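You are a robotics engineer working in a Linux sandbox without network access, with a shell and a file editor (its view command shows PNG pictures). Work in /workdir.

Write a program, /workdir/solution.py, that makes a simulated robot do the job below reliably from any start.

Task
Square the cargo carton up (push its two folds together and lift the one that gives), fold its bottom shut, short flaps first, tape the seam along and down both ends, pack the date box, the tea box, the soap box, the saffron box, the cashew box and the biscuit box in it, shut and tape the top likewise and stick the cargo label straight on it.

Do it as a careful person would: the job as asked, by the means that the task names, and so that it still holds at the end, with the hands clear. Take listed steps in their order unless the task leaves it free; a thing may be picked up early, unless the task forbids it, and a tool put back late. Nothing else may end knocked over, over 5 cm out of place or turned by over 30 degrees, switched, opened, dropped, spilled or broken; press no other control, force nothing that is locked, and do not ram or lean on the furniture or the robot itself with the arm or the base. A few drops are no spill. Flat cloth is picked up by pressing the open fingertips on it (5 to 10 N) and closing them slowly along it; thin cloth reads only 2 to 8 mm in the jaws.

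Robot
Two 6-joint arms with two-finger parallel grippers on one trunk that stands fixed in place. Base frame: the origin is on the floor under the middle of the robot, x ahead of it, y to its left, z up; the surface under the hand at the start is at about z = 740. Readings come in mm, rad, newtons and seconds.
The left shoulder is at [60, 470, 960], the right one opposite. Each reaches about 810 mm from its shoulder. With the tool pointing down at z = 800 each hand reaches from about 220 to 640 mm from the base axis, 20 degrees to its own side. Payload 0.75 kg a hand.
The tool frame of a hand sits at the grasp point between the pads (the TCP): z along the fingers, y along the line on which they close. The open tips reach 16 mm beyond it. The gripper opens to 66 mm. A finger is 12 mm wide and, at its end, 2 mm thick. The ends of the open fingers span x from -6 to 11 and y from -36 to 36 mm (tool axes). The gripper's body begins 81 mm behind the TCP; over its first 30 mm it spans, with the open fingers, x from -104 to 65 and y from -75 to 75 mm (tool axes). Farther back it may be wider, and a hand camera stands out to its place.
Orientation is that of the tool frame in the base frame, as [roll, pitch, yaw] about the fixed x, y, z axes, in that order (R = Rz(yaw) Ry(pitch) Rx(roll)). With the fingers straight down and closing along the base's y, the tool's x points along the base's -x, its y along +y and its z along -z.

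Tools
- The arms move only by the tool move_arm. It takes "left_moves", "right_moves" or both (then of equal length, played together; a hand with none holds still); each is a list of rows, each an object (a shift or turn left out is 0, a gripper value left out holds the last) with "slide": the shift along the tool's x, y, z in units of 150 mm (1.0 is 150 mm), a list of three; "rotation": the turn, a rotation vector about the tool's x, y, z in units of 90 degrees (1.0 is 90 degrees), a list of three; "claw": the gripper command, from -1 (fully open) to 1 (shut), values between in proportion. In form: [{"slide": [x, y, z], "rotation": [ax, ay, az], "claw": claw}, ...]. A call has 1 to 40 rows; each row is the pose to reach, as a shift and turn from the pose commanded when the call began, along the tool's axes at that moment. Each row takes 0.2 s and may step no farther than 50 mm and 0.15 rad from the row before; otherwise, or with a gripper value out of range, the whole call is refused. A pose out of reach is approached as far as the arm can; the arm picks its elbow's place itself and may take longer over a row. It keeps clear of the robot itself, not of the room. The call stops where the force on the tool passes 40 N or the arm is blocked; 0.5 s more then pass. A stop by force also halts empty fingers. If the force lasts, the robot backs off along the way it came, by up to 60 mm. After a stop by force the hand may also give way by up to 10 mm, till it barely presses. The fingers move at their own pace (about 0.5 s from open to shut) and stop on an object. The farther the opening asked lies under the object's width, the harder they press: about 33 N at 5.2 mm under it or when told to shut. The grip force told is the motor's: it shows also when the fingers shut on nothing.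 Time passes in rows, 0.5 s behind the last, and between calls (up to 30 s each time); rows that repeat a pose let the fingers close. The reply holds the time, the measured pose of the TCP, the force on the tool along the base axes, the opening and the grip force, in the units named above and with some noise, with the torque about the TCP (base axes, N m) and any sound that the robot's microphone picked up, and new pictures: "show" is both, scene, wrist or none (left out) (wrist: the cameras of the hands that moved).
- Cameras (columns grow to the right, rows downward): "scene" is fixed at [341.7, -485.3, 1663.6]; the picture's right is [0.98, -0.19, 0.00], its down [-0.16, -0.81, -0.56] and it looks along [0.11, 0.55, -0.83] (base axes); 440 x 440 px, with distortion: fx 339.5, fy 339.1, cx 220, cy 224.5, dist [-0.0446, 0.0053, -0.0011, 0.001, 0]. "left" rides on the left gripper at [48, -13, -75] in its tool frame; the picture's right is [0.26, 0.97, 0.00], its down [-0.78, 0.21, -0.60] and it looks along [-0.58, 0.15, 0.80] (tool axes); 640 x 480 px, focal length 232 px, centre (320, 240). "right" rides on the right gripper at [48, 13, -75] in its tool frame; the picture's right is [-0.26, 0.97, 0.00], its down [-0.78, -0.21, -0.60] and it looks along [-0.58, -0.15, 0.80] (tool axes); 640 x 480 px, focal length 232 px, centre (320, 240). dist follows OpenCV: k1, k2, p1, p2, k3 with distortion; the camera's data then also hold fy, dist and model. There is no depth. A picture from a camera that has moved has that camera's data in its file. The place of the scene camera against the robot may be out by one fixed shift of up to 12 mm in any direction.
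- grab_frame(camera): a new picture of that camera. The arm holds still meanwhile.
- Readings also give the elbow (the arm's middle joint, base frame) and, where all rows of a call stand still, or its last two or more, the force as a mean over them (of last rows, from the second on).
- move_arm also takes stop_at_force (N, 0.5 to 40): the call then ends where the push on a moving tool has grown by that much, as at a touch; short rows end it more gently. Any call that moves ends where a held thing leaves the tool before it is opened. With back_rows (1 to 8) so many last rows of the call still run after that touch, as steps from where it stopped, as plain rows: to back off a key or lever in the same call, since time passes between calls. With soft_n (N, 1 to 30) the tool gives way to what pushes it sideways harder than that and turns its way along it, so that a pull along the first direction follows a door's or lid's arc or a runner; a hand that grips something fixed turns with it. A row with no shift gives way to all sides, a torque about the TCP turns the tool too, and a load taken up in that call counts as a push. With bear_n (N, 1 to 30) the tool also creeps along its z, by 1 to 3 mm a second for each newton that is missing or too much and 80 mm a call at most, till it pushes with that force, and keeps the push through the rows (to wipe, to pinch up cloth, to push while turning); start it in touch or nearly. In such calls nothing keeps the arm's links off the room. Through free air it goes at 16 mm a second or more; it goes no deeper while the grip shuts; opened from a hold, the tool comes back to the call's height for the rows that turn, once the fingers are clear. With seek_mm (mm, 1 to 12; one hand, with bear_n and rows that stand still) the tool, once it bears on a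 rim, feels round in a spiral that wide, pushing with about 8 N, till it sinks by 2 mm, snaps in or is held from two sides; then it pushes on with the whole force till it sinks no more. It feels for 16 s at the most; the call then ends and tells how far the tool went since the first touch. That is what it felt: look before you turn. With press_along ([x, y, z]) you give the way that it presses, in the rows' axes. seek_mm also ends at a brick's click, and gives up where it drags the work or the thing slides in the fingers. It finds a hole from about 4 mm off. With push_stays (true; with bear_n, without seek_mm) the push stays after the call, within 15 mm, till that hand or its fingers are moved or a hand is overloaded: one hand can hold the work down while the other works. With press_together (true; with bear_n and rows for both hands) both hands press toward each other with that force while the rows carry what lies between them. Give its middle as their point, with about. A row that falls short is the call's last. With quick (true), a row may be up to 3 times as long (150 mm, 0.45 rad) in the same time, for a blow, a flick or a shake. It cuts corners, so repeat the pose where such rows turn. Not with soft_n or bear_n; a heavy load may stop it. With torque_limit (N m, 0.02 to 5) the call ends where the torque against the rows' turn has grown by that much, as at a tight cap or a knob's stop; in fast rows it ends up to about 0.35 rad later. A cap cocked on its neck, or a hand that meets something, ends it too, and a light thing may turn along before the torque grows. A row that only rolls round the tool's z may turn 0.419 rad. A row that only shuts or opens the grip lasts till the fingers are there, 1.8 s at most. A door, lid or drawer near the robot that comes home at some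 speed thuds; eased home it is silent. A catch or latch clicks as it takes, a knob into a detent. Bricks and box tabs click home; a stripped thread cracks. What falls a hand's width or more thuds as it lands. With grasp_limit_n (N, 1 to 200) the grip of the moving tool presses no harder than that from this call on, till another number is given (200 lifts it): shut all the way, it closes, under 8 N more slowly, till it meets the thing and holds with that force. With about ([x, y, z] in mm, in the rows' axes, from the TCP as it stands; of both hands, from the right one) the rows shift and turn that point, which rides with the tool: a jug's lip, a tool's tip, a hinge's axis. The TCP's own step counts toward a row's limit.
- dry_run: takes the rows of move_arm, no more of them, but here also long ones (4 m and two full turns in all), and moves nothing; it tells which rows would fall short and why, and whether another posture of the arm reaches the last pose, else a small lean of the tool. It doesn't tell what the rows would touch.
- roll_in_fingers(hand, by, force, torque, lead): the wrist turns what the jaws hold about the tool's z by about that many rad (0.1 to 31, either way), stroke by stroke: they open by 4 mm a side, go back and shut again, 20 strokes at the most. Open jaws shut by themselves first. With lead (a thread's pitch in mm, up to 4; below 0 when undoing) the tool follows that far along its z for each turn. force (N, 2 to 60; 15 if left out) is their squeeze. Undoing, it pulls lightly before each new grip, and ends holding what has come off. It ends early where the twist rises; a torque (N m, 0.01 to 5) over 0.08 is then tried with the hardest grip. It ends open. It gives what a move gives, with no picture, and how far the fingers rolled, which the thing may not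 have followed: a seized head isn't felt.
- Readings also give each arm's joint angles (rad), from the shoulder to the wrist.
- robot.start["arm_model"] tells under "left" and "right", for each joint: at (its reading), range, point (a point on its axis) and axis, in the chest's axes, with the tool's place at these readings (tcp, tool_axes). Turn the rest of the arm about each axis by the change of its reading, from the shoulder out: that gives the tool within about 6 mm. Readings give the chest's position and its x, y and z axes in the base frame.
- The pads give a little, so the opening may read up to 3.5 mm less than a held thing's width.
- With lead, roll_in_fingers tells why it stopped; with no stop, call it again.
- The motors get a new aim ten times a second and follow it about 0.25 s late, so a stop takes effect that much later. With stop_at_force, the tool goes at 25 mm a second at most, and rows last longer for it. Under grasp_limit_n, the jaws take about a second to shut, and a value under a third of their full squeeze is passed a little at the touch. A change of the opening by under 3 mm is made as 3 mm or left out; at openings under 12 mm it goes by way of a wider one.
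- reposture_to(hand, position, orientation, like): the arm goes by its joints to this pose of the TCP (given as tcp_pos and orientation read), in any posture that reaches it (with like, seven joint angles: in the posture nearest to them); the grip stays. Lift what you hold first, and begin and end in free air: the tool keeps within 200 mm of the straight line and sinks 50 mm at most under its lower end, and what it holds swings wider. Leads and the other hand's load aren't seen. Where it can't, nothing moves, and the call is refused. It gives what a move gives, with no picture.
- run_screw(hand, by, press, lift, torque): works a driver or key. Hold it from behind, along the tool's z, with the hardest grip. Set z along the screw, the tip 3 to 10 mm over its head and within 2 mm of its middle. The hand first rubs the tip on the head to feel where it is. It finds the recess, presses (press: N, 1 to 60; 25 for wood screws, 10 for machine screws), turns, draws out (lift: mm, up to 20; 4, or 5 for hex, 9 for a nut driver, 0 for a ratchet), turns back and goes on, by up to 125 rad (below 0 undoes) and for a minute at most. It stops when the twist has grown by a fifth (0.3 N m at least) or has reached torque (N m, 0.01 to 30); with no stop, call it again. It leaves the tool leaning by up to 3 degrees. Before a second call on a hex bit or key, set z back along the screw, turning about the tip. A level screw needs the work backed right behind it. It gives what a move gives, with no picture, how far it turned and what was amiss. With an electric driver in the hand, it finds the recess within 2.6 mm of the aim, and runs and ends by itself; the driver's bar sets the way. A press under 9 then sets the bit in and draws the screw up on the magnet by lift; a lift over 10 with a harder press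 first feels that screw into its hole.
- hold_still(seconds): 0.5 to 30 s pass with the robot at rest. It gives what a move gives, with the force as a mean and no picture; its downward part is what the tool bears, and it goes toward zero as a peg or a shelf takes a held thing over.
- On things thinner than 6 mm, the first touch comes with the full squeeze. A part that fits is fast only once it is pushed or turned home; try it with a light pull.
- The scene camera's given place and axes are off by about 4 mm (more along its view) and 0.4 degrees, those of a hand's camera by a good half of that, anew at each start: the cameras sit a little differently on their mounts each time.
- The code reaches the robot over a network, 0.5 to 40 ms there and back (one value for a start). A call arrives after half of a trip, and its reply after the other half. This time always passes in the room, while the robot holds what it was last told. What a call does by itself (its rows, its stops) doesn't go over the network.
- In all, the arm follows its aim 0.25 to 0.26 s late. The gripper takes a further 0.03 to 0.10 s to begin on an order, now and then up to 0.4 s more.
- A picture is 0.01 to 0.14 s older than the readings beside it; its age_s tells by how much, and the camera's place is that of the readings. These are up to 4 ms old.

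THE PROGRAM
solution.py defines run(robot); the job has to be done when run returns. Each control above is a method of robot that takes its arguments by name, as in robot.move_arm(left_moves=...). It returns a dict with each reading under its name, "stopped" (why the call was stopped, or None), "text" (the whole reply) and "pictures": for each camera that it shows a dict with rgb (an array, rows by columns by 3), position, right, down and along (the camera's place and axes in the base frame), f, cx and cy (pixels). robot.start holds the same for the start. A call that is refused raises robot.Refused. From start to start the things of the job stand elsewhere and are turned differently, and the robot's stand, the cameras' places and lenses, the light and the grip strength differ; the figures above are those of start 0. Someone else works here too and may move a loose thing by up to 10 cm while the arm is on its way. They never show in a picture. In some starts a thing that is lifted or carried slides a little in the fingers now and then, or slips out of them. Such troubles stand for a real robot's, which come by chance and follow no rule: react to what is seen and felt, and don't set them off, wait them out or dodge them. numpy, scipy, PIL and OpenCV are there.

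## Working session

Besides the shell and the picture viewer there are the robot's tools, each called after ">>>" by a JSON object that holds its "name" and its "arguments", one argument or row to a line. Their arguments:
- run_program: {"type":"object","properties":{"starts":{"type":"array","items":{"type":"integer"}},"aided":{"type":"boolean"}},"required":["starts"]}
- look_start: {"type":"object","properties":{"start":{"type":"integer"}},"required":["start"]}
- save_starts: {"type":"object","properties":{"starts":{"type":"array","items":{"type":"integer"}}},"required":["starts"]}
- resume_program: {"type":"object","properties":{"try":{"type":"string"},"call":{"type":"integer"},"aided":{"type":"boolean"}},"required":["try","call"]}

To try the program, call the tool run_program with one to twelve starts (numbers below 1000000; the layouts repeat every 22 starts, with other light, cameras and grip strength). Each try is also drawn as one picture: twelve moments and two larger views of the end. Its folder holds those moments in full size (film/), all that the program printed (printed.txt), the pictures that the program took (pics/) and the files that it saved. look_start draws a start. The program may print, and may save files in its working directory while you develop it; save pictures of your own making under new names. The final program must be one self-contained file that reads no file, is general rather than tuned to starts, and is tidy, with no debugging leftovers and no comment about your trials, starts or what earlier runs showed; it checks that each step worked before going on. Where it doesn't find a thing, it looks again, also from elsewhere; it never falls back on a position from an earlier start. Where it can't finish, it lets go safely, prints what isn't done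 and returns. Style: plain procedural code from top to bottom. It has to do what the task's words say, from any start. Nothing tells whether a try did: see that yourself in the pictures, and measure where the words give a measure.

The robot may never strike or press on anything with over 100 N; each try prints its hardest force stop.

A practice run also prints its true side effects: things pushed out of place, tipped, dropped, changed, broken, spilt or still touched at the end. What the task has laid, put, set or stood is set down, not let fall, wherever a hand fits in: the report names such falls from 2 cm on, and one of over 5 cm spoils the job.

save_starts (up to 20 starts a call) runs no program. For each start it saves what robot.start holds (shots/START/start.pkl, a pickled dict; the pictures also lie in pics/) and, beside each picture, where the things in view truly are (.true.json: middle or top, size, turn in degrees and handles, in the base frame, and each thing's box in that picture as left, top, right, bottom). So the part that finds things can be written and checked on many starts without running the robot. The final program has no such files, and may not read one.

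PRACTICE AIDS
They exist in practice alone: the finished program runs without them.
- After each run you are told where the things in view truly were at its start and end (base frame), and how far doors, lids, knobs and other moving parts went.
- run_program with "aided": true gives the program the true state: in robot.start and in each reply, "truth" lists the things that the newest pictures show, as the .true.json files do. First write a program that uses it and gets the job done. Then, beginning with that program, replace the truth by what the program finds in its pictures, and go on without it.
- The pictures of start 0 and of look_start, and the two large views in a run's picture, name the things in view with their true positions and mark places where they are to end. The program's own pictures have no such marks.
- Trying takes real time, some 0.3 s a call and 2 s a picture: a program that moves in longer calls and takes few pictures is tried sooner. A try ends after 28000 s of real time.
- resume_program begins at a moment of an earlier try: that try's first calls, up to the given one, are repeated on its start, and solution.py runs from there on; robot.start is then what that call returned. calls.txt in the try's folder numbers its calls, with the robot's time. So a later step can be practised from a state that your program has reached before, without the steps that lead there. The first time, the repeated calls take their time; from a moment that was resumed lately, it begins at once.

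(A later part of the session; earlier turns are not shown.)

```bash
cd /workdir; ls dev; ls | tail -20
```

```text
cal.pkl
cal_free.pkl
camerr.py
dry.py
e1.py
e10.py
e11.py
e12.py
e13.py
e14.py
e15.py
e16.py
e17.py
e18.py
e19.py
e2.py
e20.py
e21.py
e22.py
e3.py
e4.py
e5.py
e6.py
e7.py
e8.py
e9.py
gun.py
kin.py
lib0.py
mk.sh
mont.py
mot.py
o.sh
off.py
t.py
tpl.pkl
truecam.py
up.py
vis.py
world.py
dev
m1.png
m2.png
pics
runs
shots
solution.py
start0
v.png
```

```bash
cd /workdir/dev; cat kin.py mot.py
```

```text
import math
import numpy as np
from scipy.spatial.transform import Rotation as Rot
HANDS = ('left', 'right')
SIDE = {'left': -1.0, 'right': 1.0}
SHOULDER = {'left': np.array([60., 470., 960.]), 'right': np.array([60., -470., 960.])}
UPPER = np.array([59.55, 0., 300.]); FORE = 300.0; HAND = 199.7
LIMITS = np.array([[-3.05, 3.05], [-1.81, 1.22], [0.2, 3.1], [-3.05, 3.05], [-1.83, 2.19], [-3.05, 3.05]])
def unit(v):
    v = np.asarray(v, float); return v / np.linalg.norm(v)
def rx(a):
    c, s = math.cos(a), math.sin(a); return np.array([[1, 0, 0], [0, c, -s], [0, s, c]])
def ry(a):
    c, s = math.cos(a), math.sin(a); return np.array([[c, 0, s], [0, 1, 0], [-s, 0, c]])
def rz(a):
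    c, s = math.cos(a), math.sin(a); return np.array([[c, -s, 0], [s, c, 0], [0, 0, 1]])
def rotvec(v): return Rot.from_rotvec(v).as_matrix()
def logrot(R): return Rot.from_matrix(R).as_rotvec()
def rpy(o): return Rot.from_euler('xyz', o).as_matrix()
def wrap(a): return (a + math.pi) % (2 * math.pi) - math.pi
def frame(z, x):
    z = unit(z); x = np.asarray(x, float); x = unit(x - z * (x @ z)); return np.column_stack([x, np.cross(z, x), z])
def chain(h, q):
    s = SIDE[h]; A = rz(s * q[0]); e = SHOULDER[h] + A @ ry(q[1]) @ UPPER
    B = A @ ry(q[1] + q[2]); w = e + B[:, 2] * FORE
    R = B @ rz(s * q[3]) @ ry(q[4]) @ rz(s * q[5])
    return e, w, w + R[:, 2] * HAND, R
def fk(h, q): return chain(h, q)[2:]
def ik_all(h, p, R):
    s = SIDE[h]; w = np.asarray(p, float) - R[:, 2] * HAND - SHOULDER[h]
    a = np.linalg.norm(UPPER); d = np.linalg.norm(w)
    c = (d * d - a * a - FORE ** 2) / (2 * a * FORE)
    if abs(c) > 1: return []
    bend = math.acos(c); off = math.atan2(UPPER[0], UPPER[2])
    lean = math.atan2(math.hypot(w[0], w[1]), w[2]) - math.atan2(FORE * math.sin(bend), a + FORE * c)
    q0, q1, q2 = s * math.atan2(w[1], w[0]), lean - off, bend + off
    M = (rz(s * q0) @ ry(q1 + q2)).T @ R; out = []
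    for f in (1, -1):
        q = np.array([q0, q1, q2, s * math.atan2(f * M[1, 2], f * M[0, 2]), f * math.acos(max(-1, min(1, M[2, 2]))), s * math.atan2(f * M[2, 1], -f * M[2, 0])])
        if np.all(q >= LIMITS[:, 0]) and np.all(q <= LIMITS[:, 1]): out.append(q)
    return out
def ik(h, p, R, near=None):
    qs = ik_all(h, p, R)
    if not qs: return None
    if near is None: near = np.array([0, 0, 0, 0, 1, 0])
    return min(qs, key=lambda q: np.abs(q - near)[3:].sum())
def jacobian(h, q):
    s = SIDE[h]; e, w, p, R = chain(h, q); A = rz(s * q[0]); B = A @ ry(q[1] + q[2])
    axes = [s * A[:, 2], A[:, 1], A[:, 1], s * B[:, 2], (B @ rz(s * q[3]))[:, 1], s * R[:, 2]]
    return np.column_stack([np.r_[np.cross(a, p - o) / 1000, a] for a, o in zip(axes, (SHOULDER[h], SHOULDER[h], e, w, w, w))])
import pickle, time, sys
from PIL import Image
np.set_printoptions(precision=1, suppress=True, linewidth=200)
S = {}
LOG = []; GUN = {}
STIFF = np.array([90., 250., 220., 70., 70., 30.])
def joints(h, r=None):
    return np.delete(np.array((r or S['last'])[h + '_joint angles'], float), 2)
def read_pose(h):
    r = S['last']; return np.array(r[h + '_tcp_pos'], float), rpy(r[h + '_orientation'])
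def pose(h): return true_pose(h, joints(h), *read_pose(h))
def force(h): return np.array(S['last'][h + '_wrist_force'], float)
def gap(h): return S['last'][h + '_finger_gap']
def resync(h):
    S['cmd'][h] = read_pose(h); S['aim'][h] = pose(h) + (np.zeros(3),); S['q'][h] = joints(h) + CAL[h][:6]; S['v'][h] = np.zeros(6)
def init(robot, resume=None):
    S.update(robot=robot, last=robot.start, n=0, cmd={}, aim={}, q={}, v={})
    if resume:
        import glob
        L = pickle.load(open(glob.glob('/workdir/runs/%s*/log.pkl' % resume[0])[0], 'rb')); e = [e for e in L if e['n'] == resume[1]][-1]
        for k in ('cmd', 'aim', 'q', 'n', 'v'): S[k] = e[k]
        CAL.update(e['cal']); GUN.update(e.get('gun', {})); LOAD.update(e.get('load', {}))
        S['last'] = [x for x in L if x['n'] <= resume[1] and 'clock' in x][-1]
        return
    C = pickle.load(open('/workdir/dev/cal.pkl', 'rb')).get(tuple(robot.start['left_tcp_pos']))
    if C: CAL.update(C)
    for h in HANDS: resync(h)
    S['n'] = -1; note(robot.start, 'start')
def note(r, tag=''):
    S['n'] += 1
    e = {k: v for k, v in r.items() if k != 'pictures'}
    e['cams'] = {c: dict(p) for c, p in r.get('pictures', {}).items()}
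    for k in ('cmd', 'aim', 'q', 'v'): e[k] = dict(S[k])
    e['n'] = S['n']; e['tag'] = tag; e['cal'] = dict(CAL); e['gun'] = dict(GUN); e['load'] = dict(LOAD)
    if 'clock' not in e:
        for h in HANDS: e[h + '_joint angles'] = S['last'][h + '_joint angles']
    LOG.append(e)
def save():
    pickle.dump(LOG, open('log.pkl', 'wb'))
def grab(cam, tag=''):
    r = S['robot'].grab_frame(camera=cam); note(r, tag); S['last']['truth'] = r.get('truth', []); return r
STD = ('mean force', 'stops so far', 'stopped in row', 'tcp_pos', 'orientation', 'wrist_force', 'moment', 'finger_gap', 'finger_force', 'joint angles', 'elbow', 'joints allow', 'chest', 'clock')
def claw_for(mm): return float(np.clip(1 - mm / 33.0, -1, 1))
LOAD = {}
def feed(h, q, aim):
    w = np.r_[aim[2] if len(aim) > 2 else np.zeros(3), 0, 0, 0]
    if h in LOAD:
        f = np.array([0, 0, LOAD[h][1]]); w = w + np.r_[f, np.cross(aim[1] @ LOAD[h][0] / 1000, f)]
    return jacobian(h, q).T @ w / STIFF
def play(paths, gaps=None, tag='', **kw):
    n = max(len(v) for v in paths.values()); gaps = gaps or {}
    for a in range(0, n, 40):
        args = {}
        for h, path in paths.items():
            p0, R0 = S['cmd'][h]; rows = []
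            for i in range(a, min(n, a + 40)):
                aim = path[min(i, len(path) - 1)]
                q = aim[3] if len(aim) > 3 else ik(h, *aim[:2], S['q'][h]); aim = aim[:3]
                if q is None: raise RuntimeError('UNREACHABLE %s %s %d %s' % (h, tag, i, aim[0]))
                if np.abs(q - S['q'][h]).max() > 0.5: print('JUMP', h, tag, i, np.degrees(q), np.degrees(S['q'][h]))
                S['q'][h] = q; p, R = fk(h, q - CAL[h][:6] + S['v'].get(h, 0) + feed(h, q, aim))
                row = {'slide': list(R0.T @ (p - p0) / 150), 'rotation': list(logrot(R0.T @ R) / (math.pi / 2))}
                if gaps.get(h) is not None: row['claw'] = claw_for(gaps[h])
                rows.append(row)
            args[h + '_moves'] = rows; S['cmd'][h] = (p, R); S['aim'][h] = aim
        k = dict(kw)
        if a + 40 < n: k.pop('show', None)
        r = S['last'] = S['robot'].move_arm(**args, **k)
        extra = [l for l in r['text'].split('\n') if l and not any(s in l for s in STD)]
        if r['stopped'] or any('out of reach' in l for l in extra) or 'bear_n' in kw or 'soft_n' in kw:
            for h in paths: resync(h)
        note(r, tag)
        if extra or r['stopped']: print(S['n'], tag, '!!', r['stopped'], extra)
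        if r['stopped']: break
    return r
def seg(a, b, step=30, turn=0.12):
    (p0, R0), (p, R) = a[:2], b[:2]; p = np.array(p, float); rv = logrot(R0.T @ R)
    f0, f = (np.array(x[2], float) if len(x) > 2 else np.zeros(3) for x in (a, b))
    n = max(1, int(math.ceil(max(np.linalg.norm(p - p0) / step, np.linalg.norm(rv) / turn, np.linalg.norm(f - f0) / 2))))
    return [(p0 + (p - p0) * i / n, R0 @ rotvec(rv * i / n), f0 + (f - f0) * i / n) for i in range(1, n + 1)]
def both(pts, gaps=None, step=20, turn=0.1, **kw):
    """pts: list of {hand: pose}; the hands pass each of them together"""
    cur = {h: S['aim'][h] for h in pts[0]}; paths = {h: [] for h in cur}
    for w in pts:
        w = {**cur, **w}; n = max(len(seg(cur[h], w[h], step, turn)) for h in cur)
        for h in cur:
            (p0, R0), (p, R) = cur[h][:2], w[h][:2]; f0, f = (np.array(x[2], float) if len(x) > 2 else np.zeros(3) for x in (cur[h], w[h])); rv = logrot(R0.T @ R)
            paths[h] += [(p0 + (p - p0) * i / n, R0 @ rotvec(rv * i / n), f0 + (f - f0) * i / n) for i in range(1, n + 1)]
        cur = w
    return play(paths, gaps, **kw)
def at(P, R, t, F=(0, 0, 0)): return np.asarray(P, float) - R @ np.asarray(t, float), R, np.asarray(F, float)
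def poly(h, pts, step=30, turn=0.12):
    out = []; a = S['aim'][h]
    for b in pts: out += seg(a, b, step, turn); a = out[-1]
    return out
def jline(h, q0, q1, step=35, turn=0.13):
    n = 1
    while True:
        qs = [q0 + (q1 - q0) * i / n for i in range(n + 1)]; path = [fk(h, q) for q in qs]
        if all(np.linalg.norm(b[0] - a[0]) <= step and np.linalg.norm(logrot(a[1].T @ b[1])) <= turn for a, b in zip(path, path[1:])) and np.abs(q1 - q0).max() / n < 0.2:
            return [(p, R, np.zeros(3), q) for (p, R), q in zip(path, qs)][1:]
        n += 1
def jpath(h, p, R, step=35, turn=0.13, near=None):
    q0 = S['q'][h]; q1 = ik(h, p, R, q0 if near is None else near); way = [q0, q1]
    if q1 is None: raise RuntimeError('no ik %s %s' % (h, p))
    b0, b1 = q0[4] - CAL[h][4], q1[4] - CAL[h][4]
    if b0 * b1 < 0:
        a, b = (q0 + (q1 - q0) * np.clip((b0 - np.sign(b0) * e) / (b0 - b1), 0, 1) for e in (0.17, -0.17))
        a[[3, 5]] = b[[3, 5]] = q0[[3, 5]] + (q1 - q0)[[3, 5]] * max(abs(b0) - 0.17, 1e-6) / (max(abs(b0) - 0.17, 1e-6) + max(abs(b1) - 0.17, 1e-6))
        m = (a + b) / 2; m[4] = CAL[h][4]; e = np.sign(b0) * 0.06 * np.eye(6)[4]
        way = [q0, a, m + e, m - e, b, q1]
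    return [x for a, b in zip(way, way[1:]) for x in jline(h, a, b, step, turn)]
def goto(h, p, R, F=None, g=None, near=None, **kw): return play({h: jpath(h, np.array(p, float), R, near=near)}, {h: g}, **kw)
def line(h, p, R=None, F=(0, 0, 0), g=None, step=20, turn=0.1, **kw):
    return play({h: poly(h, [(p, S['aim'][h][1] if R is None else R, F)], step, turn)}, {h: g}, **kw)
def grip(h, g, rows=3, **kw): return play({h: [S['aim'][h]] * rows}, {h: g}, **kw)
def tilted(az, tilt, roll=0.):
    """tool pointing down, leaned by tilt towards azimuth az (deg); roll about its axis"""
    return rz(math.radians(az)) @ ry(math.pi - math.radians(tilt)) @ rz(math.radians(roll))
def aim_cam(h, eye, target, roll, d=(-0.12, 0, 1)):
    m = np.array([48., 13 * SIDE[h], -75.]); eye = np.array(eye, float); z = unit(np.asarray(target, float) - eye)
    R = frame(z, [0, 0, -1] if abs(z[2]) < 0.9 else [-1, 0, 0]) @ rz(math.radians(roll)) @ frame(unit(d), [1, 0, 0]).T
    return eye - R @ m, R
def truth(name, r=None):
    for t in (r or S['last']).get('truth', []):
        if t['name'] == name: return t
def status(tag='', hands=HANDS):
    r = S['last']; o = '%d %s' % (S['n'], tag)
    for h in hands: o += ' |%s %s d%s F%s g%.0f' % (h[0], pose(h)[0].round().astype(int), (pose(h)[0] - S['aim'][h][0]).round().astype(int), force(h).round().astype(int), gap(h))
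    a = ' '.join(''.join(w[0] for w in t['name'].split()[2:]) + '%.0f' % t['now'] for t in sorted(r.get('truth', []), key=lambda t: t['name'].split()[::-1]) if 'now' in t)
    c = truth('cargo carton')
    print(o, '|', a, c and (np.array(c['centre']).astype(int), c['yaw'], c['tilt']))
def quiet():
    sys.stdout = open('out.txt', 'w')
def finish():
    import traceback
    if sys.exc_info()[0]: traceback.print_exc(file=sys.stdout)
    sys.stdout.flush(); save()

def trim(*hands, n=3, tol=1.0, **kw):
    for k in range(n):
        if all(np.linalg.norm(pose(h)[0] - S['aim'][h][0]) < tol and np.linalg.norm(logrot(pose(h)[1].T @ S['aim'][h][1])) < 0.01 * tol for h in hands): break
        for h in hands: S['v'][h] = np.clip(S['v'].get(h, 0) + 0.9 * (S['q'][h] - CAL[h][:6] - joints(h)), -0.07, 0.07)
        play({h: [S['aim'][h]] for h in hands}, **kw)
def swing(h, p, R, near=None, tag=''):
    q = ik(h, p, R, S['q'][h] if near is None else near)
    if q is None: raise RuntimeError('no ik %s %s' % (h, p))
    pc, Rc = fk(h, q - CAL[h][:6] + feed(h, q, (p, R)))
    r = S['last'] = S['robot'].reposture_to(hand=h, position=list(pc), orientation=list(Rot.from_matrix(Rc).as_euler('xyz')), like=list(np.insert(q - CAL[h][:6], 2, 0)))
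    S['cmd'][h] = (pc, Rc); S['aim'][h] = (np.array(p, float), R, np.zeros(3)); S['q'][h] = q; S['v'][h] = np.zeros(6); note(r, tag)
    extra = [l for l in r['text'].split('\n') if l and not any(s in l for s in STD)]
    if extra or r['stopped']: print(S['n'], tag, '!!', r['stopped'], extra)
    return r
def look(h, eye, target, tag='look', floor=775):
    c = []
    for d in ((-0.2, 0, 1),):
      for roll in range(-180, 180, 15):
        p, R = aim_cam(h, eye, target, roll, d=d); q = ik(h, p, R, S['q'][h])
        if q is None or abs(q[4]) < 0.25 or np.abs(q[3:]).max() > 2.9: continue
        if min((p + R @ np.array(t))[2] for t in ([0, 36, 16], [0, -36, 16], [-115, 0, -85], [0, 77, -81], [0, -77, -81], [65, 0, -68])) < floor: continue
        c.append((np.abs(q - S['q'][h]).sum() + 3 * (q[4] * S['q'][h][4] < 0), p, R, q))
    for s, p, R, q in sorted(c, key=lambda x: x[0])[:6]:
        try:
            if q[4] * S['q'][h][4] > 0: goto(h, p, R)
            else: swing(h, p, R)
            return grab(h, tag)
        except S['robot'].Refused as e: print('refused', e)
    print('no look', eye)
```

```bash
cd /workdir/dev; cat world.py gun.py e20.py e21.py e22.py; cat mk.sh o.sh mont.py up.py
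```

```text
UP = np.array([0., 0., 1.])
ROOM = {'table': [(np.array([600., 0, TABLE - 50]), np.eye(3), np.array([500., 1000, 50]))], 'plinth': [(np.array([-15., 0, 733]), np.eye(3), np.array([200., 700, 100]))]}
def side_of(skew, k):
    """Wall k (0, 2: ends; 1, 3: long) in the carton's frame: middle of the card, outward way, half length, half height."""
    s = 1 if k < 2 else -1
    if k % 2: n, m = np.array([0., s, 0]), s * 85 * np.array([math.sin(skew), math.cos(skew), 0])
    else: n, m = s * np.array([math.cos(skew), -math.sin(skew), 0]), np.array([s * 120., 0, 0])
    return m + 1.75 * n, n, (85, 120)[k % 2], (46.8, 50.8)[k % 2]
def carton_blocks(c, R, skew=0., up=(0, 0, 0, 0), down=(0, 0, 0, 0)):
    out = []
    for k in range(4):
        m, n, w, hz = side_of(skew, k); t = np.cross(UP, n)
        out.append((c + R @ m, R @ np.column_stack([n, t, UP]), np.array([1.75, w + 1.5, hz])))
        for s, a in ((1, up[k]), (-1, down[k])):
            d = s * math.cos(a) * UP - math.sin(a) * n
            out.append((c + R @ (m + s * hz * UP + 43 * d), R @ np.column_stack([np.cross(t, d), t, d]), np.array([1.75, w - 2, 43])))
    return out
def balls(h, q, opening):
    e, w, p, R = chain(h, q); g = opening / 2
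    tool = [(0, y, -95, 23) for y in (-58, -29, 0, 29, 58)] + [(52, 13 * SIDE[h], -84, 21), (-68, 0, -102, 26), (-95, 0, -108, 28), (0, 0, -130, 34), (0, 0, -165, 34), (0, 0, -200, 36)]
    tool += [(x, s * (g + y), z, r) for s in (-1, 1) for x, y, z, r in ((2, 1, 11, 6), (2, 3, -4, 9), (1, 5, -22, 13), (8, 9, -44, 14), (-7, 9, -44, 14), (13, 12, -66, 16), (-13, 12, -66, 16))]
    tool = np.array(tool, float)
    return np.vstack([p + tool[:, :3] @ R.T, e + np.outer(np.linspace(0, 0.88, 8), w - e)]), np.r_[tool[:, 3], np.full(8, 38.)]
def distances(P, blocks):
    c, R, s = (np.array(x) for x in zip(*blocks))
    d = np.abs(np.einsum('nbi,bij->nbj', P[:, None] - c, R)) - s
    return np.linalg.norm(np.maximum(d, 0), axis=2) + np.minimum(d.max(2), 0)
def clearance(h, q, opening=None, without=()):
    P, r = balls(h, q, gap(h) if opening is None else opening); o = HANDS[h == 'left']
    if h in HELD:
        p, R = fk(h, q); P, r = np.vstack([P, p + HELD[h][:, :3] @ R.T]), np.r_[r, HELD[h][:, 3]]
    Q, s = balls(o, S['q'][o], gap(o))
    if o in HELD:
        p, R = fk(o, S['q'][o]); Q, s = np.vstack([Q, p + HELD[o][:, :3] @ R.T]), np.r_[s, HELD[o][:, 3]]
    a = (distances(P, [b for k, v in ROOM.items() if k not in without for b in v]).min(1) - r).min()
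    return min(a, (np.linalg.norm(P[:, None] - Q, axis=2) - r[:, None] - s).min() - 10)
HELD = {}
WEIGHT = np.array([1.5, 1.5, 1.2, 0.5, 0.7, 0.3])
def cross_wrist(h, q0, q1):
    b0, b1 = q0[4] - CAL[h][4], q1[4] - CAL[h][4]
    if b0 * b1 > 0: return [q1]
    a, b = (q0 + (q1 - q0) * np.clip((b0 - np.sign(b0) * e) / (b0 - b1), 0, 1) for e in (0.17, -0.17))
    u, v = max(abs(b0) - 0.17, 1e-6), max(abs(b1) - 0.17, 1e-6)
    a[[3, 5]] = b[[3, 5]] = (q0 + (q1 - q0) * u / (u + v))[[3, 5]]
    m = (a + b) / 2; m[4] = CAL[h][4]; e = np.sign(b0) * 0.06 * np.eye(6)[4]
    return [a, m + e, m - e, b, q1]
def route(h, q1, opening=None, margin=30):
    q0 = S['q'][h]; rng = np.random.default_rng(0); ends = clearance(h, q0, opening), clearance(h, q1, opening); best = None
    for k in range(400):
        spread = min(0.15 + k / 150, 1.0)
        via = [] if k == 0 else [np.clip(q0 + (q1 - q0) * f + rng.normal(size=6) * spread * [0.4, 0.3, 0.4, 0.6, 0.5, 0.5] - [0, 0.4 * spread, 0, 0, 0, 0], LIMITS[:, 0] + 0.15, LIMITS[:, 1] - 0.15) for f in ((0.5,), (0.15, 0.85), (0.1,), (0.9,))[k % 4]]
        if any(abs(q[4] - CAL[h][4]) < 0.25 or q[2] < 0.5 or q[2] > 2.6 for q in via): continue
        way = [q0]
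        for q in via + [q1]: way += cross_wrist(h, way[-1], q)
        path = [x for a, b in zip(way, way[1:]) for x in jline(h, a, b)]; worst = 0
        for x in path:
            near = [np.abs((x[3] - q) * WEIGHT).sum() * 50 for q in (q0, q1)]
            worst = min(worst, clearance(h, x[3], opening) - min(margin, ends[0] - 3 + near[0], ends[1] - 3 + near[1]))
            if best and worst * 10 - len(path) < best[0]: break
        else: best = (worst * 10 - len(path), path, worst)
        if best[2] == 0 and (k == 0 or k > 30): break
    if best[2] < 0: print('route', h, 'short by %.0f' % -best[2], np.round(ends))
    return best[1]
def travel(h, p, R, F=None, g=None, near=None, **kw):
    q = ik(h, p, R, S['q'][h] if near is None else near)
    if q is None: raise RuntimeError('no ik %s %s' % (h, p))
    S['v'][h] = np.zeros(6)
    return play({h: route(h, q, None if g is None else max(g, gap(h)))}, {h: g}, **kw)
def truth_carton(up='bottom'):
    """standing carton from the truth: centre, axes, skew, upper flap angles"""
    T = {}
    for e in LOG + [S['last']]: T.update({t['name']: t for t in e.get('truth', [])})
    c = T['cargo carton']; yaw = math.radians(c['yaw']); th = math.radians([T[n]['now'] for n in T if n.endswith(('left wall', 'right wall'))][0])
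    return T
BOX = {}
def from_truth(R0, end='bottom'):
    T = {}
    for e in LOG[-6:] + [S['last']]: T.update({t['name'][13:]: t for t in e.get('truth', []) if t['name'].startswith('cargo carton')})
    a = math.radians(T['']['yaw']); th = [T[n]['now'] if 'back' not in n else 180 - T[n]['now'] for n in T if n.endswith('wall')][0]
    a += math.pi * round(wrap(math.atan2(R0[1, 0], R0[0, 0]) - a) / math.pi); B = rz(a); sk = math.radians(90 - th) * (1 if end == 'bottom' else -1)
    o = np.array(T['']['centre']); k = 1 if (o - BOX['c']) @ B[:, 1] > 0 else 3
    BOX.update(c=o - B @ side_of(sk, k)[0], R=B, sk=sk); ROOM['carton'] = carton_blocks(BOX['c'], B, sk, np.radians(BOX.get('up', [0, 0, 0, 0])))
    print('carton', BOX['c'], '%.1f %.1f' % (math.degrees(a), math.degrees(sk)))
def on_flap(k, phi, r, along=0., off=0.):
    m, n, w, hz = side_of(BOX['sk'], k); a = math.radians(phi); d = math.cos(a) * UP - math.sin(a) * n; o = math.sin(a) * UP + math.cos(a) * n
    return BOX['c'] + BOX['R'] @ (m + hz * UP + r * d + (1.75 + off) * o + along * np.array([k % 2, 1 - k % 2, 0])), BOX['R'] @ o
def gs(tag=''):
    g=truth('red tape gun'); r=S['last']
    ex=[t for t in r.get('truth',[]) if 'tape' in t['name'] and 'gun' not in t['name']]
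    ro=pose('right')[0]+pose('right')[1]@GUN['p'] if GUN else 0
    print(S['n'],tag,'roller',np.round(ro),'d',(pose('right')[0]-S['aim']['right'][0]).round(1),'F',force('right'),'gap',gap('right'),g and (g['centre'],g['yaw'],g['tilt'],g['handles']),ex)
def gun_pose(P,az,phi,F=(0,0,0)):
    t=rz(math.radians(az))[:,0]; z=np.array([0,0,1.]); f=math.radians(phi)
    h=math.cos(f)*t+math.sin(f)*z; u=-math.sin(f)*t+math.cos(f)*z
    G=np.column_stack([-h,u,np.cross(-h,u)]); R=G@GUN['R'].T
    return at(P,R,GUN['p'],F)
def gun_balls(): HELD['right']=np.array([np.r_[GUN['p']+GUN['R']@(np.array(x[:3])-[230.4,-35,0]),x[3]] for x in ((230,-35,0,28),(200,-10,0,35),(125,26,0,60),(40,0,0,20),(-50,0,0,20))])
def lane(s,phi,F,off=0,y=0):
    """s: along the tape; 0 = far top edge, negative down the far wall; corners take 19 mm"""
    c,B=BOX['c'],BOX['R']; az=math.degrees(math.atan2(B[1,0],B[0,0])); L=247; q=19
    if s<0: P,a=[-123.5,y,52.5+s],-90
    elif s<q: P,a=[-123.5,y,52.5],-90+90*s/q
    elif s<q+L: P,a=[-123.5+s-q,y,52.5],0
    elif s<2*q+L: P,a=[123.5,y,52.5],90*(s-q-L)/q
    else: P,a=[123.5,y,52.5-(s-2*q-L)],90
    n=B@[math.sin(math.radians(a)),0,math.cos(math.radians(a))]
    return gun_pose(c+B@P+(12+off)*n,az,phi,-F*n)
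def names(): return sorted(set(t['name'] for t in S['last'].get('truth',[]) if not t['name'].endswith(('flap','wall','box'))))
def gp(x,z,phi,fx=0,fz=0,y=0):
    c,B=BOX['c'],BOX['R']; return gun_pose(c+B@[x,y,52.5+z],math.degrees(math.atan2(B[1,0],B[0,0])),phi,B@[fx,0,fz])
def gst(tag=''):
    p,R=pose('right'); c,B=BOX['c'],BOX['R']; ro=B.T@(p+R@GUN['p']-c)-[0,0,52.5]; G=B.T@R@GUN['R']; g=truth('red tape gun'); k=truth('cargo carton'); t=''
    if g:
        gx=unit(np.array(g['centre'])-g['handles'][0]); t='handle %s'%(B.T@(np.array(g['handles'][0])-(p+R@(GUN['p']-GUN['R']@[230.4,-35,0])))).round()
    print(S['n'],tag,'roller',ro.round(),'phi %.0f lean %.0f'%(math.degrees(math.atan2(-G[2,0],-G[0,0])),math.degrees(-G[1,0])),'F',(B.T@force('right')).round(),'gap',gap('right'),t,k and (k['centre'],k['yaw'],k['tilt']),' '.join(''.join(w[0] for w in t['name'].split()[2:]) + '%.0f' % t['now'] for t in S['last'].get('truth', []) if 'flap' in t['name']))
def gm(*pts,step=6,tag='g',cam=True):
    play({'right':poly('right',[gp(*p) for p in pts],step)},show='scene',tag=tag); gst(str(pts[-1]))
    if cam: grab('left',tag)
def run(robot):
    init(robot,('036',134)); quiet()
    try:
        BOX.update(c=np.array([395.5,38.5,876.]),up=[90,90,90,90]); from_truth(rz(2.7))
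        H=np.array([533,-483,769.]); G=rz(math.radians(88)); R=G@tilted(0,30,0); p=H+G@[35,0,-2]
        travel('right',p-R[:,2]*90,R,g=44); line('right',p-R[:,2]*40); trim('right'); line('right',p,step=10); trim('right')
        grip('right',0,4)
        GUN.update(p=np.array([-160.4,-37.6,107.6]),R=ry(math.radians(-36))@np.diag([-1.,1,-1])); print(GUN['R'].round(2).tolist())
        GUN['R']=np.array([[-0.809,0,-0.588],[0,1,0],[0.588,0,-0.809]]); LOAD['right']=(np.array([-63.,3,37]),4.)
        line('right',p+[0,0,20],step=5); line('right',p+[0,0,180],step=12,show='both',tag='g'); gs()
        HELD['right']=np.array([np.r_[GUN['p']+GUN['R']@(np.array(x[:3])-[230.4,-35,0]),x[3]] for x in ((230,-35,0,28),(200,-10,0,35),(125,26,0,60),(40,0,0,20),(-50,0,0,20))])
        c,B=BOX['c'],BOX['R']; az=math.degrees(math.atan2(B[1,0],B[0,0]))
        travel('right',*gun_pose(c+B@[-123.5-12-25,0,20],az,85)); trim('right',n=2,show='both',tag='g'); gs(); status()
        grab('left','g')
    finally: finish()
def run(robot):
    init(robot,('038',156)); quiet()
    try:
        BOX.update(c=np.array([395.5,38.5,876.]),up=[90,90,90,90]); from_truth(rz(2.7)); gun_balls()
        gm((-135.5,0,85,6,0,6)); gm((-133,32,85,0,0,6)); gm((-108,32,85,0,0,6),(-108,12,85,0,0,6),(-108,12,85,0,-6,6))
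        gm((-60,12,85,0,-6,6)); gm((-10,12,87,0,-6,6)); gm((20,12,90,0,-6,6))
    finally: finish()
def run(robot):
    init(robot,('039',168)); quiet()
    try:
        BOX.update(c=np.array([396,40,876.]),up=[90,90,90,90],R=rz(math.radians(157)),sk=-0.036); ROOM['carton']=carton_blocks(BOX['c'],BOX['R'],0,np.radians(BOX['up'])); gun_balls()
        c,B=BOX['c'],BOX['R']; p,R,F=S['aim']['left']
        line('left',p+B@[10,0,15],R); line('left',p+B@[70,-60,70],R,show='scene',tag='g'); gst('left off')
        best=None
        for roll in range(-60,61,15):
            p,R=aim_cam('left',c+B@[170,-190,90],c+B@[110,0,40],roll); q=ik('left',p,R,S['q']['left'])
            if q is not None and abs(q[4])>0.3 and (best is None or abs(roll)<best[0]): best=(abs(roll),p,R)
        travel('left',*best[1:]); grab('left','g')
        gm((70,12,92,0,-6,4)); gm((108,12,95,0,-6,4)); gm((125,12,97,0,-3,4),(160,14,99,0,0,4)); gm((165,-5,99,0,0,4)); gm((165,-20,99,0,0,4)); gm((165,-35,99,0,0,4))
    finally: finish()
#!/bin/bash
cd /workdir; cat dev/kin.py dev/vis.py dev/mot.py dev/world.py dev/gun.py "$@" > solution.py
#!/bin/bash
d=$(ls -d /workdir/runs/* | sort | tail -1); cat $d/out.txt | cut -c1-${1:-330}
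import sys,pickle,glob
from PIL import Image, ImageDraw
# usage: mont.py run cols scale cam[:tag] [n,n,...]
def last_run():
    return sorted(glob.glob('/workdir/runs/*'),key=lambda s:int(s.split('/')[-1].split('_')[0]))[-1]
if __name__=='__main__':
    run=last_run() if sys.argv[1]=='-' else glob.glob('/workdir/runs/%s*'%sys.argv[1])[0]
    cols=int(sys.argv[2]);sc=float(sys.argv[3]);cams,_,tag=sys.argv[4].partition(':')
    ns=eval('['+sys.argv[5]+']') if len(sys.argv)>5 else None
    L=pickle.load(open(run+'/log.pkl','rb'));ims=[]
    for e in L:
        if ns and e['n'] not in ns: continue
        if tag and not any(e['tag'].startswith(t) for t in tag.split(',')): continue
        for c,p in e['cams'].items():
            if c in cams.split(',') or cams=='all':
                im=Image.fromarray(p['rgb'])
                if c!='scene': im=im.rotate(180)
                im=im.resize((int(im.width*sc),int(im.height*sc)),Image.LANCZOS)
                ImageDraw.Draw(im).text((3,3),'%d %s %s'%(e['n'],c[0],e['tag']),fill=(255,255,0));ims.append(im)
    w=max(i.width for i in ims);h=max(i.height for i in ims)
    W=Image.new('RGB',(w*cols,h*((len(ims)+cols-1)//cols)))
    for k,i in enumerate(ims):W.paste(i,(k%cols*w,k//cols*h))
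    W.save('/workdir/v.png');print(run,len(ims),W.size)
import sys
exec(open('/workdir/dev/off.py').read())
from PIL import Image, ImageDraw
# usage: up.py run cols cams[:tags] x,y,z|truthname width_mm [ns] : upright crops round a point
run=sorted(glob.glob('/workdir/runs/*'),key=lambda s:int(s.split('/')[-1].split('_')[0]))[-1] if sys.argv[1]=='-' else glob.glob('/workdir/runs/%s*'%sys.argv[1])[0]
L=pickle.load(open(run+'/log.pkl','rb'));cols=int(sys.argv[2]);cams,_,tag=sys.argv[3].partition(':');w=float(sys.argv[5]);ns=eval('['+sys.argv[6]+']') if len(sys.argv)>6 else None
ims=[];N=int(min(480,1500/cols))
for e in L:
    if (ns and e['n'] not in ns) or (tag and not any(e['tag'].startswith(t) for t in tag.split(','))): continue
    for c,p in e['cams'].items():
        if cams!='all' and c not in cams.split(','): continue
        CAL.update(e['cal']); v=view_of(p,c,e); T=np.array(eval(sys.argv[4]),float); eye=camera(v)[0]
        z=unit(T-eye); x=unit(np.cross(z,[0,0,1]) if abs(z[2])<0.95 else np.cross(z,[1,0,0])); y=np.cross(z,x)
        a,b=np.meshgrid(np.linspace(-w/2,w/2,N),np.linspace(-w*0.4,w*0.4,int(N*0.8)))
        im=Image.fromarray(sample(v['rgb'],project(v,T+a[...,None]*x+b[...,None]*y)).astype(np.uint8))
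        ImageDraw.Draw(im).text((3,3),'%d %s %s'%(e['n'],c[0],e['tag']),fill=(255,255,0));ims.append(im)
w,h=ims[0].size
W=Image.new('RGB',(w*cols,h*((len(ims)+cols-1)//cols)))
for k,i in enumerate(ims):W.paste(i,(k%cols*w,k//cols*h))
W.save('/workdir/v.png');print(run,len(ims),W.size)
```

>>> {"name": "resume_program", "arguments": {
  "try": "039_start18",
  "call": 168,
  "aided": true
}}

```text
start 18: the program ran to its end; ended at 412 s after 16 calls; force stops 0; side effects: parcel gun is still touched; picture: runs/040_start18/film.png
truly, at the start (base frame, mm): cargo carton middle [383.0, 102.0, 742.0], turned -86.0 degrees; date box middle [331.0, 334.0, 758.0], turned 96.0 degrees; cargo carton inside top [339.0, 99.0, 828.0], turned -86.0 degrees; tea box middle [611.0, 442.0, 760.0], turned 66.0 degrees; soap box middle [308.0, 450.0, 755.0], turned -153.0 degrees; saffron box middle [509.0, 342.0, 751.0], turned -74.0 degrees; cashew box middle [619.0, 307.0, 759.0], turned 99.0 degrees; biscuit box middle [452.0, 475.0, 757.0], turned -20.0 degrees; cargo label middle [292.0, -286.0, 815.0], turned -101.0 degrees; cargo carton back bottom flap middle [300.0, -74.0, 752.0], turned to 0.0 degrees (shut 90.0, open 0.0); cargo carton back wall middle [394.0, -68.0, 752.0], turned to 178.0 degrees (shut 90.0, open 0.0); cargo carton front bottom flap middle [289.0, 96.0, 742.0], turned to 0.0 degrees (shut 90.0, open 0.0); cargo carton left bottom flap middle [291.0, 131.0, 749.0], turned to 0.0 degrees (shut 90.0, open 0.0); cargo carton left wall middle [381.0, 137.0, 749.0], turned to 2.0 degrees (shut 90.0, open 0.0); cargo carton back top flap middle [488.0, -62.0, 752.0], turned to 0.0 degrees (shut 90.0, open 0.0); cargo carton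 front top flap middle [477.0, 108.0, 742.0], turned to 0.0 degrees (shut 90.0, open 0.0)
truly, at the end (base frame, mm): cargo carton middle [366.0, -36.0, 876.0], turned -22.0 degrees; date box middle [331.0, 334.0, 758.0], turned 96.0 degrees; cargo carton inside top [399.0, 44.0, 921.0], turned -22.0 degrees; tea box middle [611.0, 442.0, 760.0], turned 66.0 degrees; soap box middle [308.0, 450.0, 755.0], turned -153.0 degrees; saffron box middle [509.0, 342.0, 751.0], turned -74.0 degrees; cashew box middle [619.0, 307.0, 759.0], turned 99.0 degrees; biscuit box middle [452.0, 475.0, 757.0], turned -20.0 degrees; cargo label middle [290.0, -285.0, 815.0], turned -99.0 degrees; red tape gun middle [312.0, 82.0, 1033.0], turned 150.0 degrees; cargo carton left bottom flap middle [324.0, 77.0, 923.0], turned to 90.0 degrees (shut 90.0, open 0.0); cargo carton back bottom flap middle [410.0, 87.0, 927.0], turned to 90.1 degrees (shut 90.0, open 0.0); cargo carton left wall middle [284.0, 92.0, 876.0], turned to 92.1 degrees (shut 90.0, open 0.0); cargo carton back wall middle [427.0, 127.0, 876.0], turned to 87.9 degrees (shut 90.0, open 0.0); cargo carton front bottom flap middle [383.0, 4.0, 927.0], turned to 90.3 degrees (shut 90.0, open 0.0); cargo carton left top flap middle [284.0, 92.0, 787.0], turned to 0.0 degrees (shut 90.0, open 0.0)
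truly, parts that move: cargo carton back bottom flap turns from 90 (shut) to 0 (open) degrees: 0 at the start, 0 to 90.1 on the way, 90.1 at the end; cargo carton back wall turns from 90 (shut) to 0 (open) degrees: 178 at the start, 87.9 to 178 on the way, 87.9 at the end; cargo carton front bottom flap turns from 90 (shut) to 0 (open) degrees: 0 at the start, 0 to 90.3 on the way, 90.3 at the end; cargo carton left bottom flap turns from 90 (shut) to 0 (open) degrees: 0 at the start, 0 to 90 on the way, 90 at the end; cargo carton left wall turns from 90 (shut) to 0 (open) degrees: 2 at the start, 2 to 92.1 on the way, 92.1 at the end; cargo carton back top flap turns from 90 (shut) to 0 (open) degrees: 0 at the start, 0 to 0 on the way, 0 at the end; cargo carton front top flap turns from 90 (shut) to 0 (open) degrees: 0 at the start, 0 to 0 on the way, 0 at the end; cargo carton right bottom flap turns from 90 (shut) to 0 (open) degrees: 90 at the start, 90 to 90 on the way, 90 at the end
```

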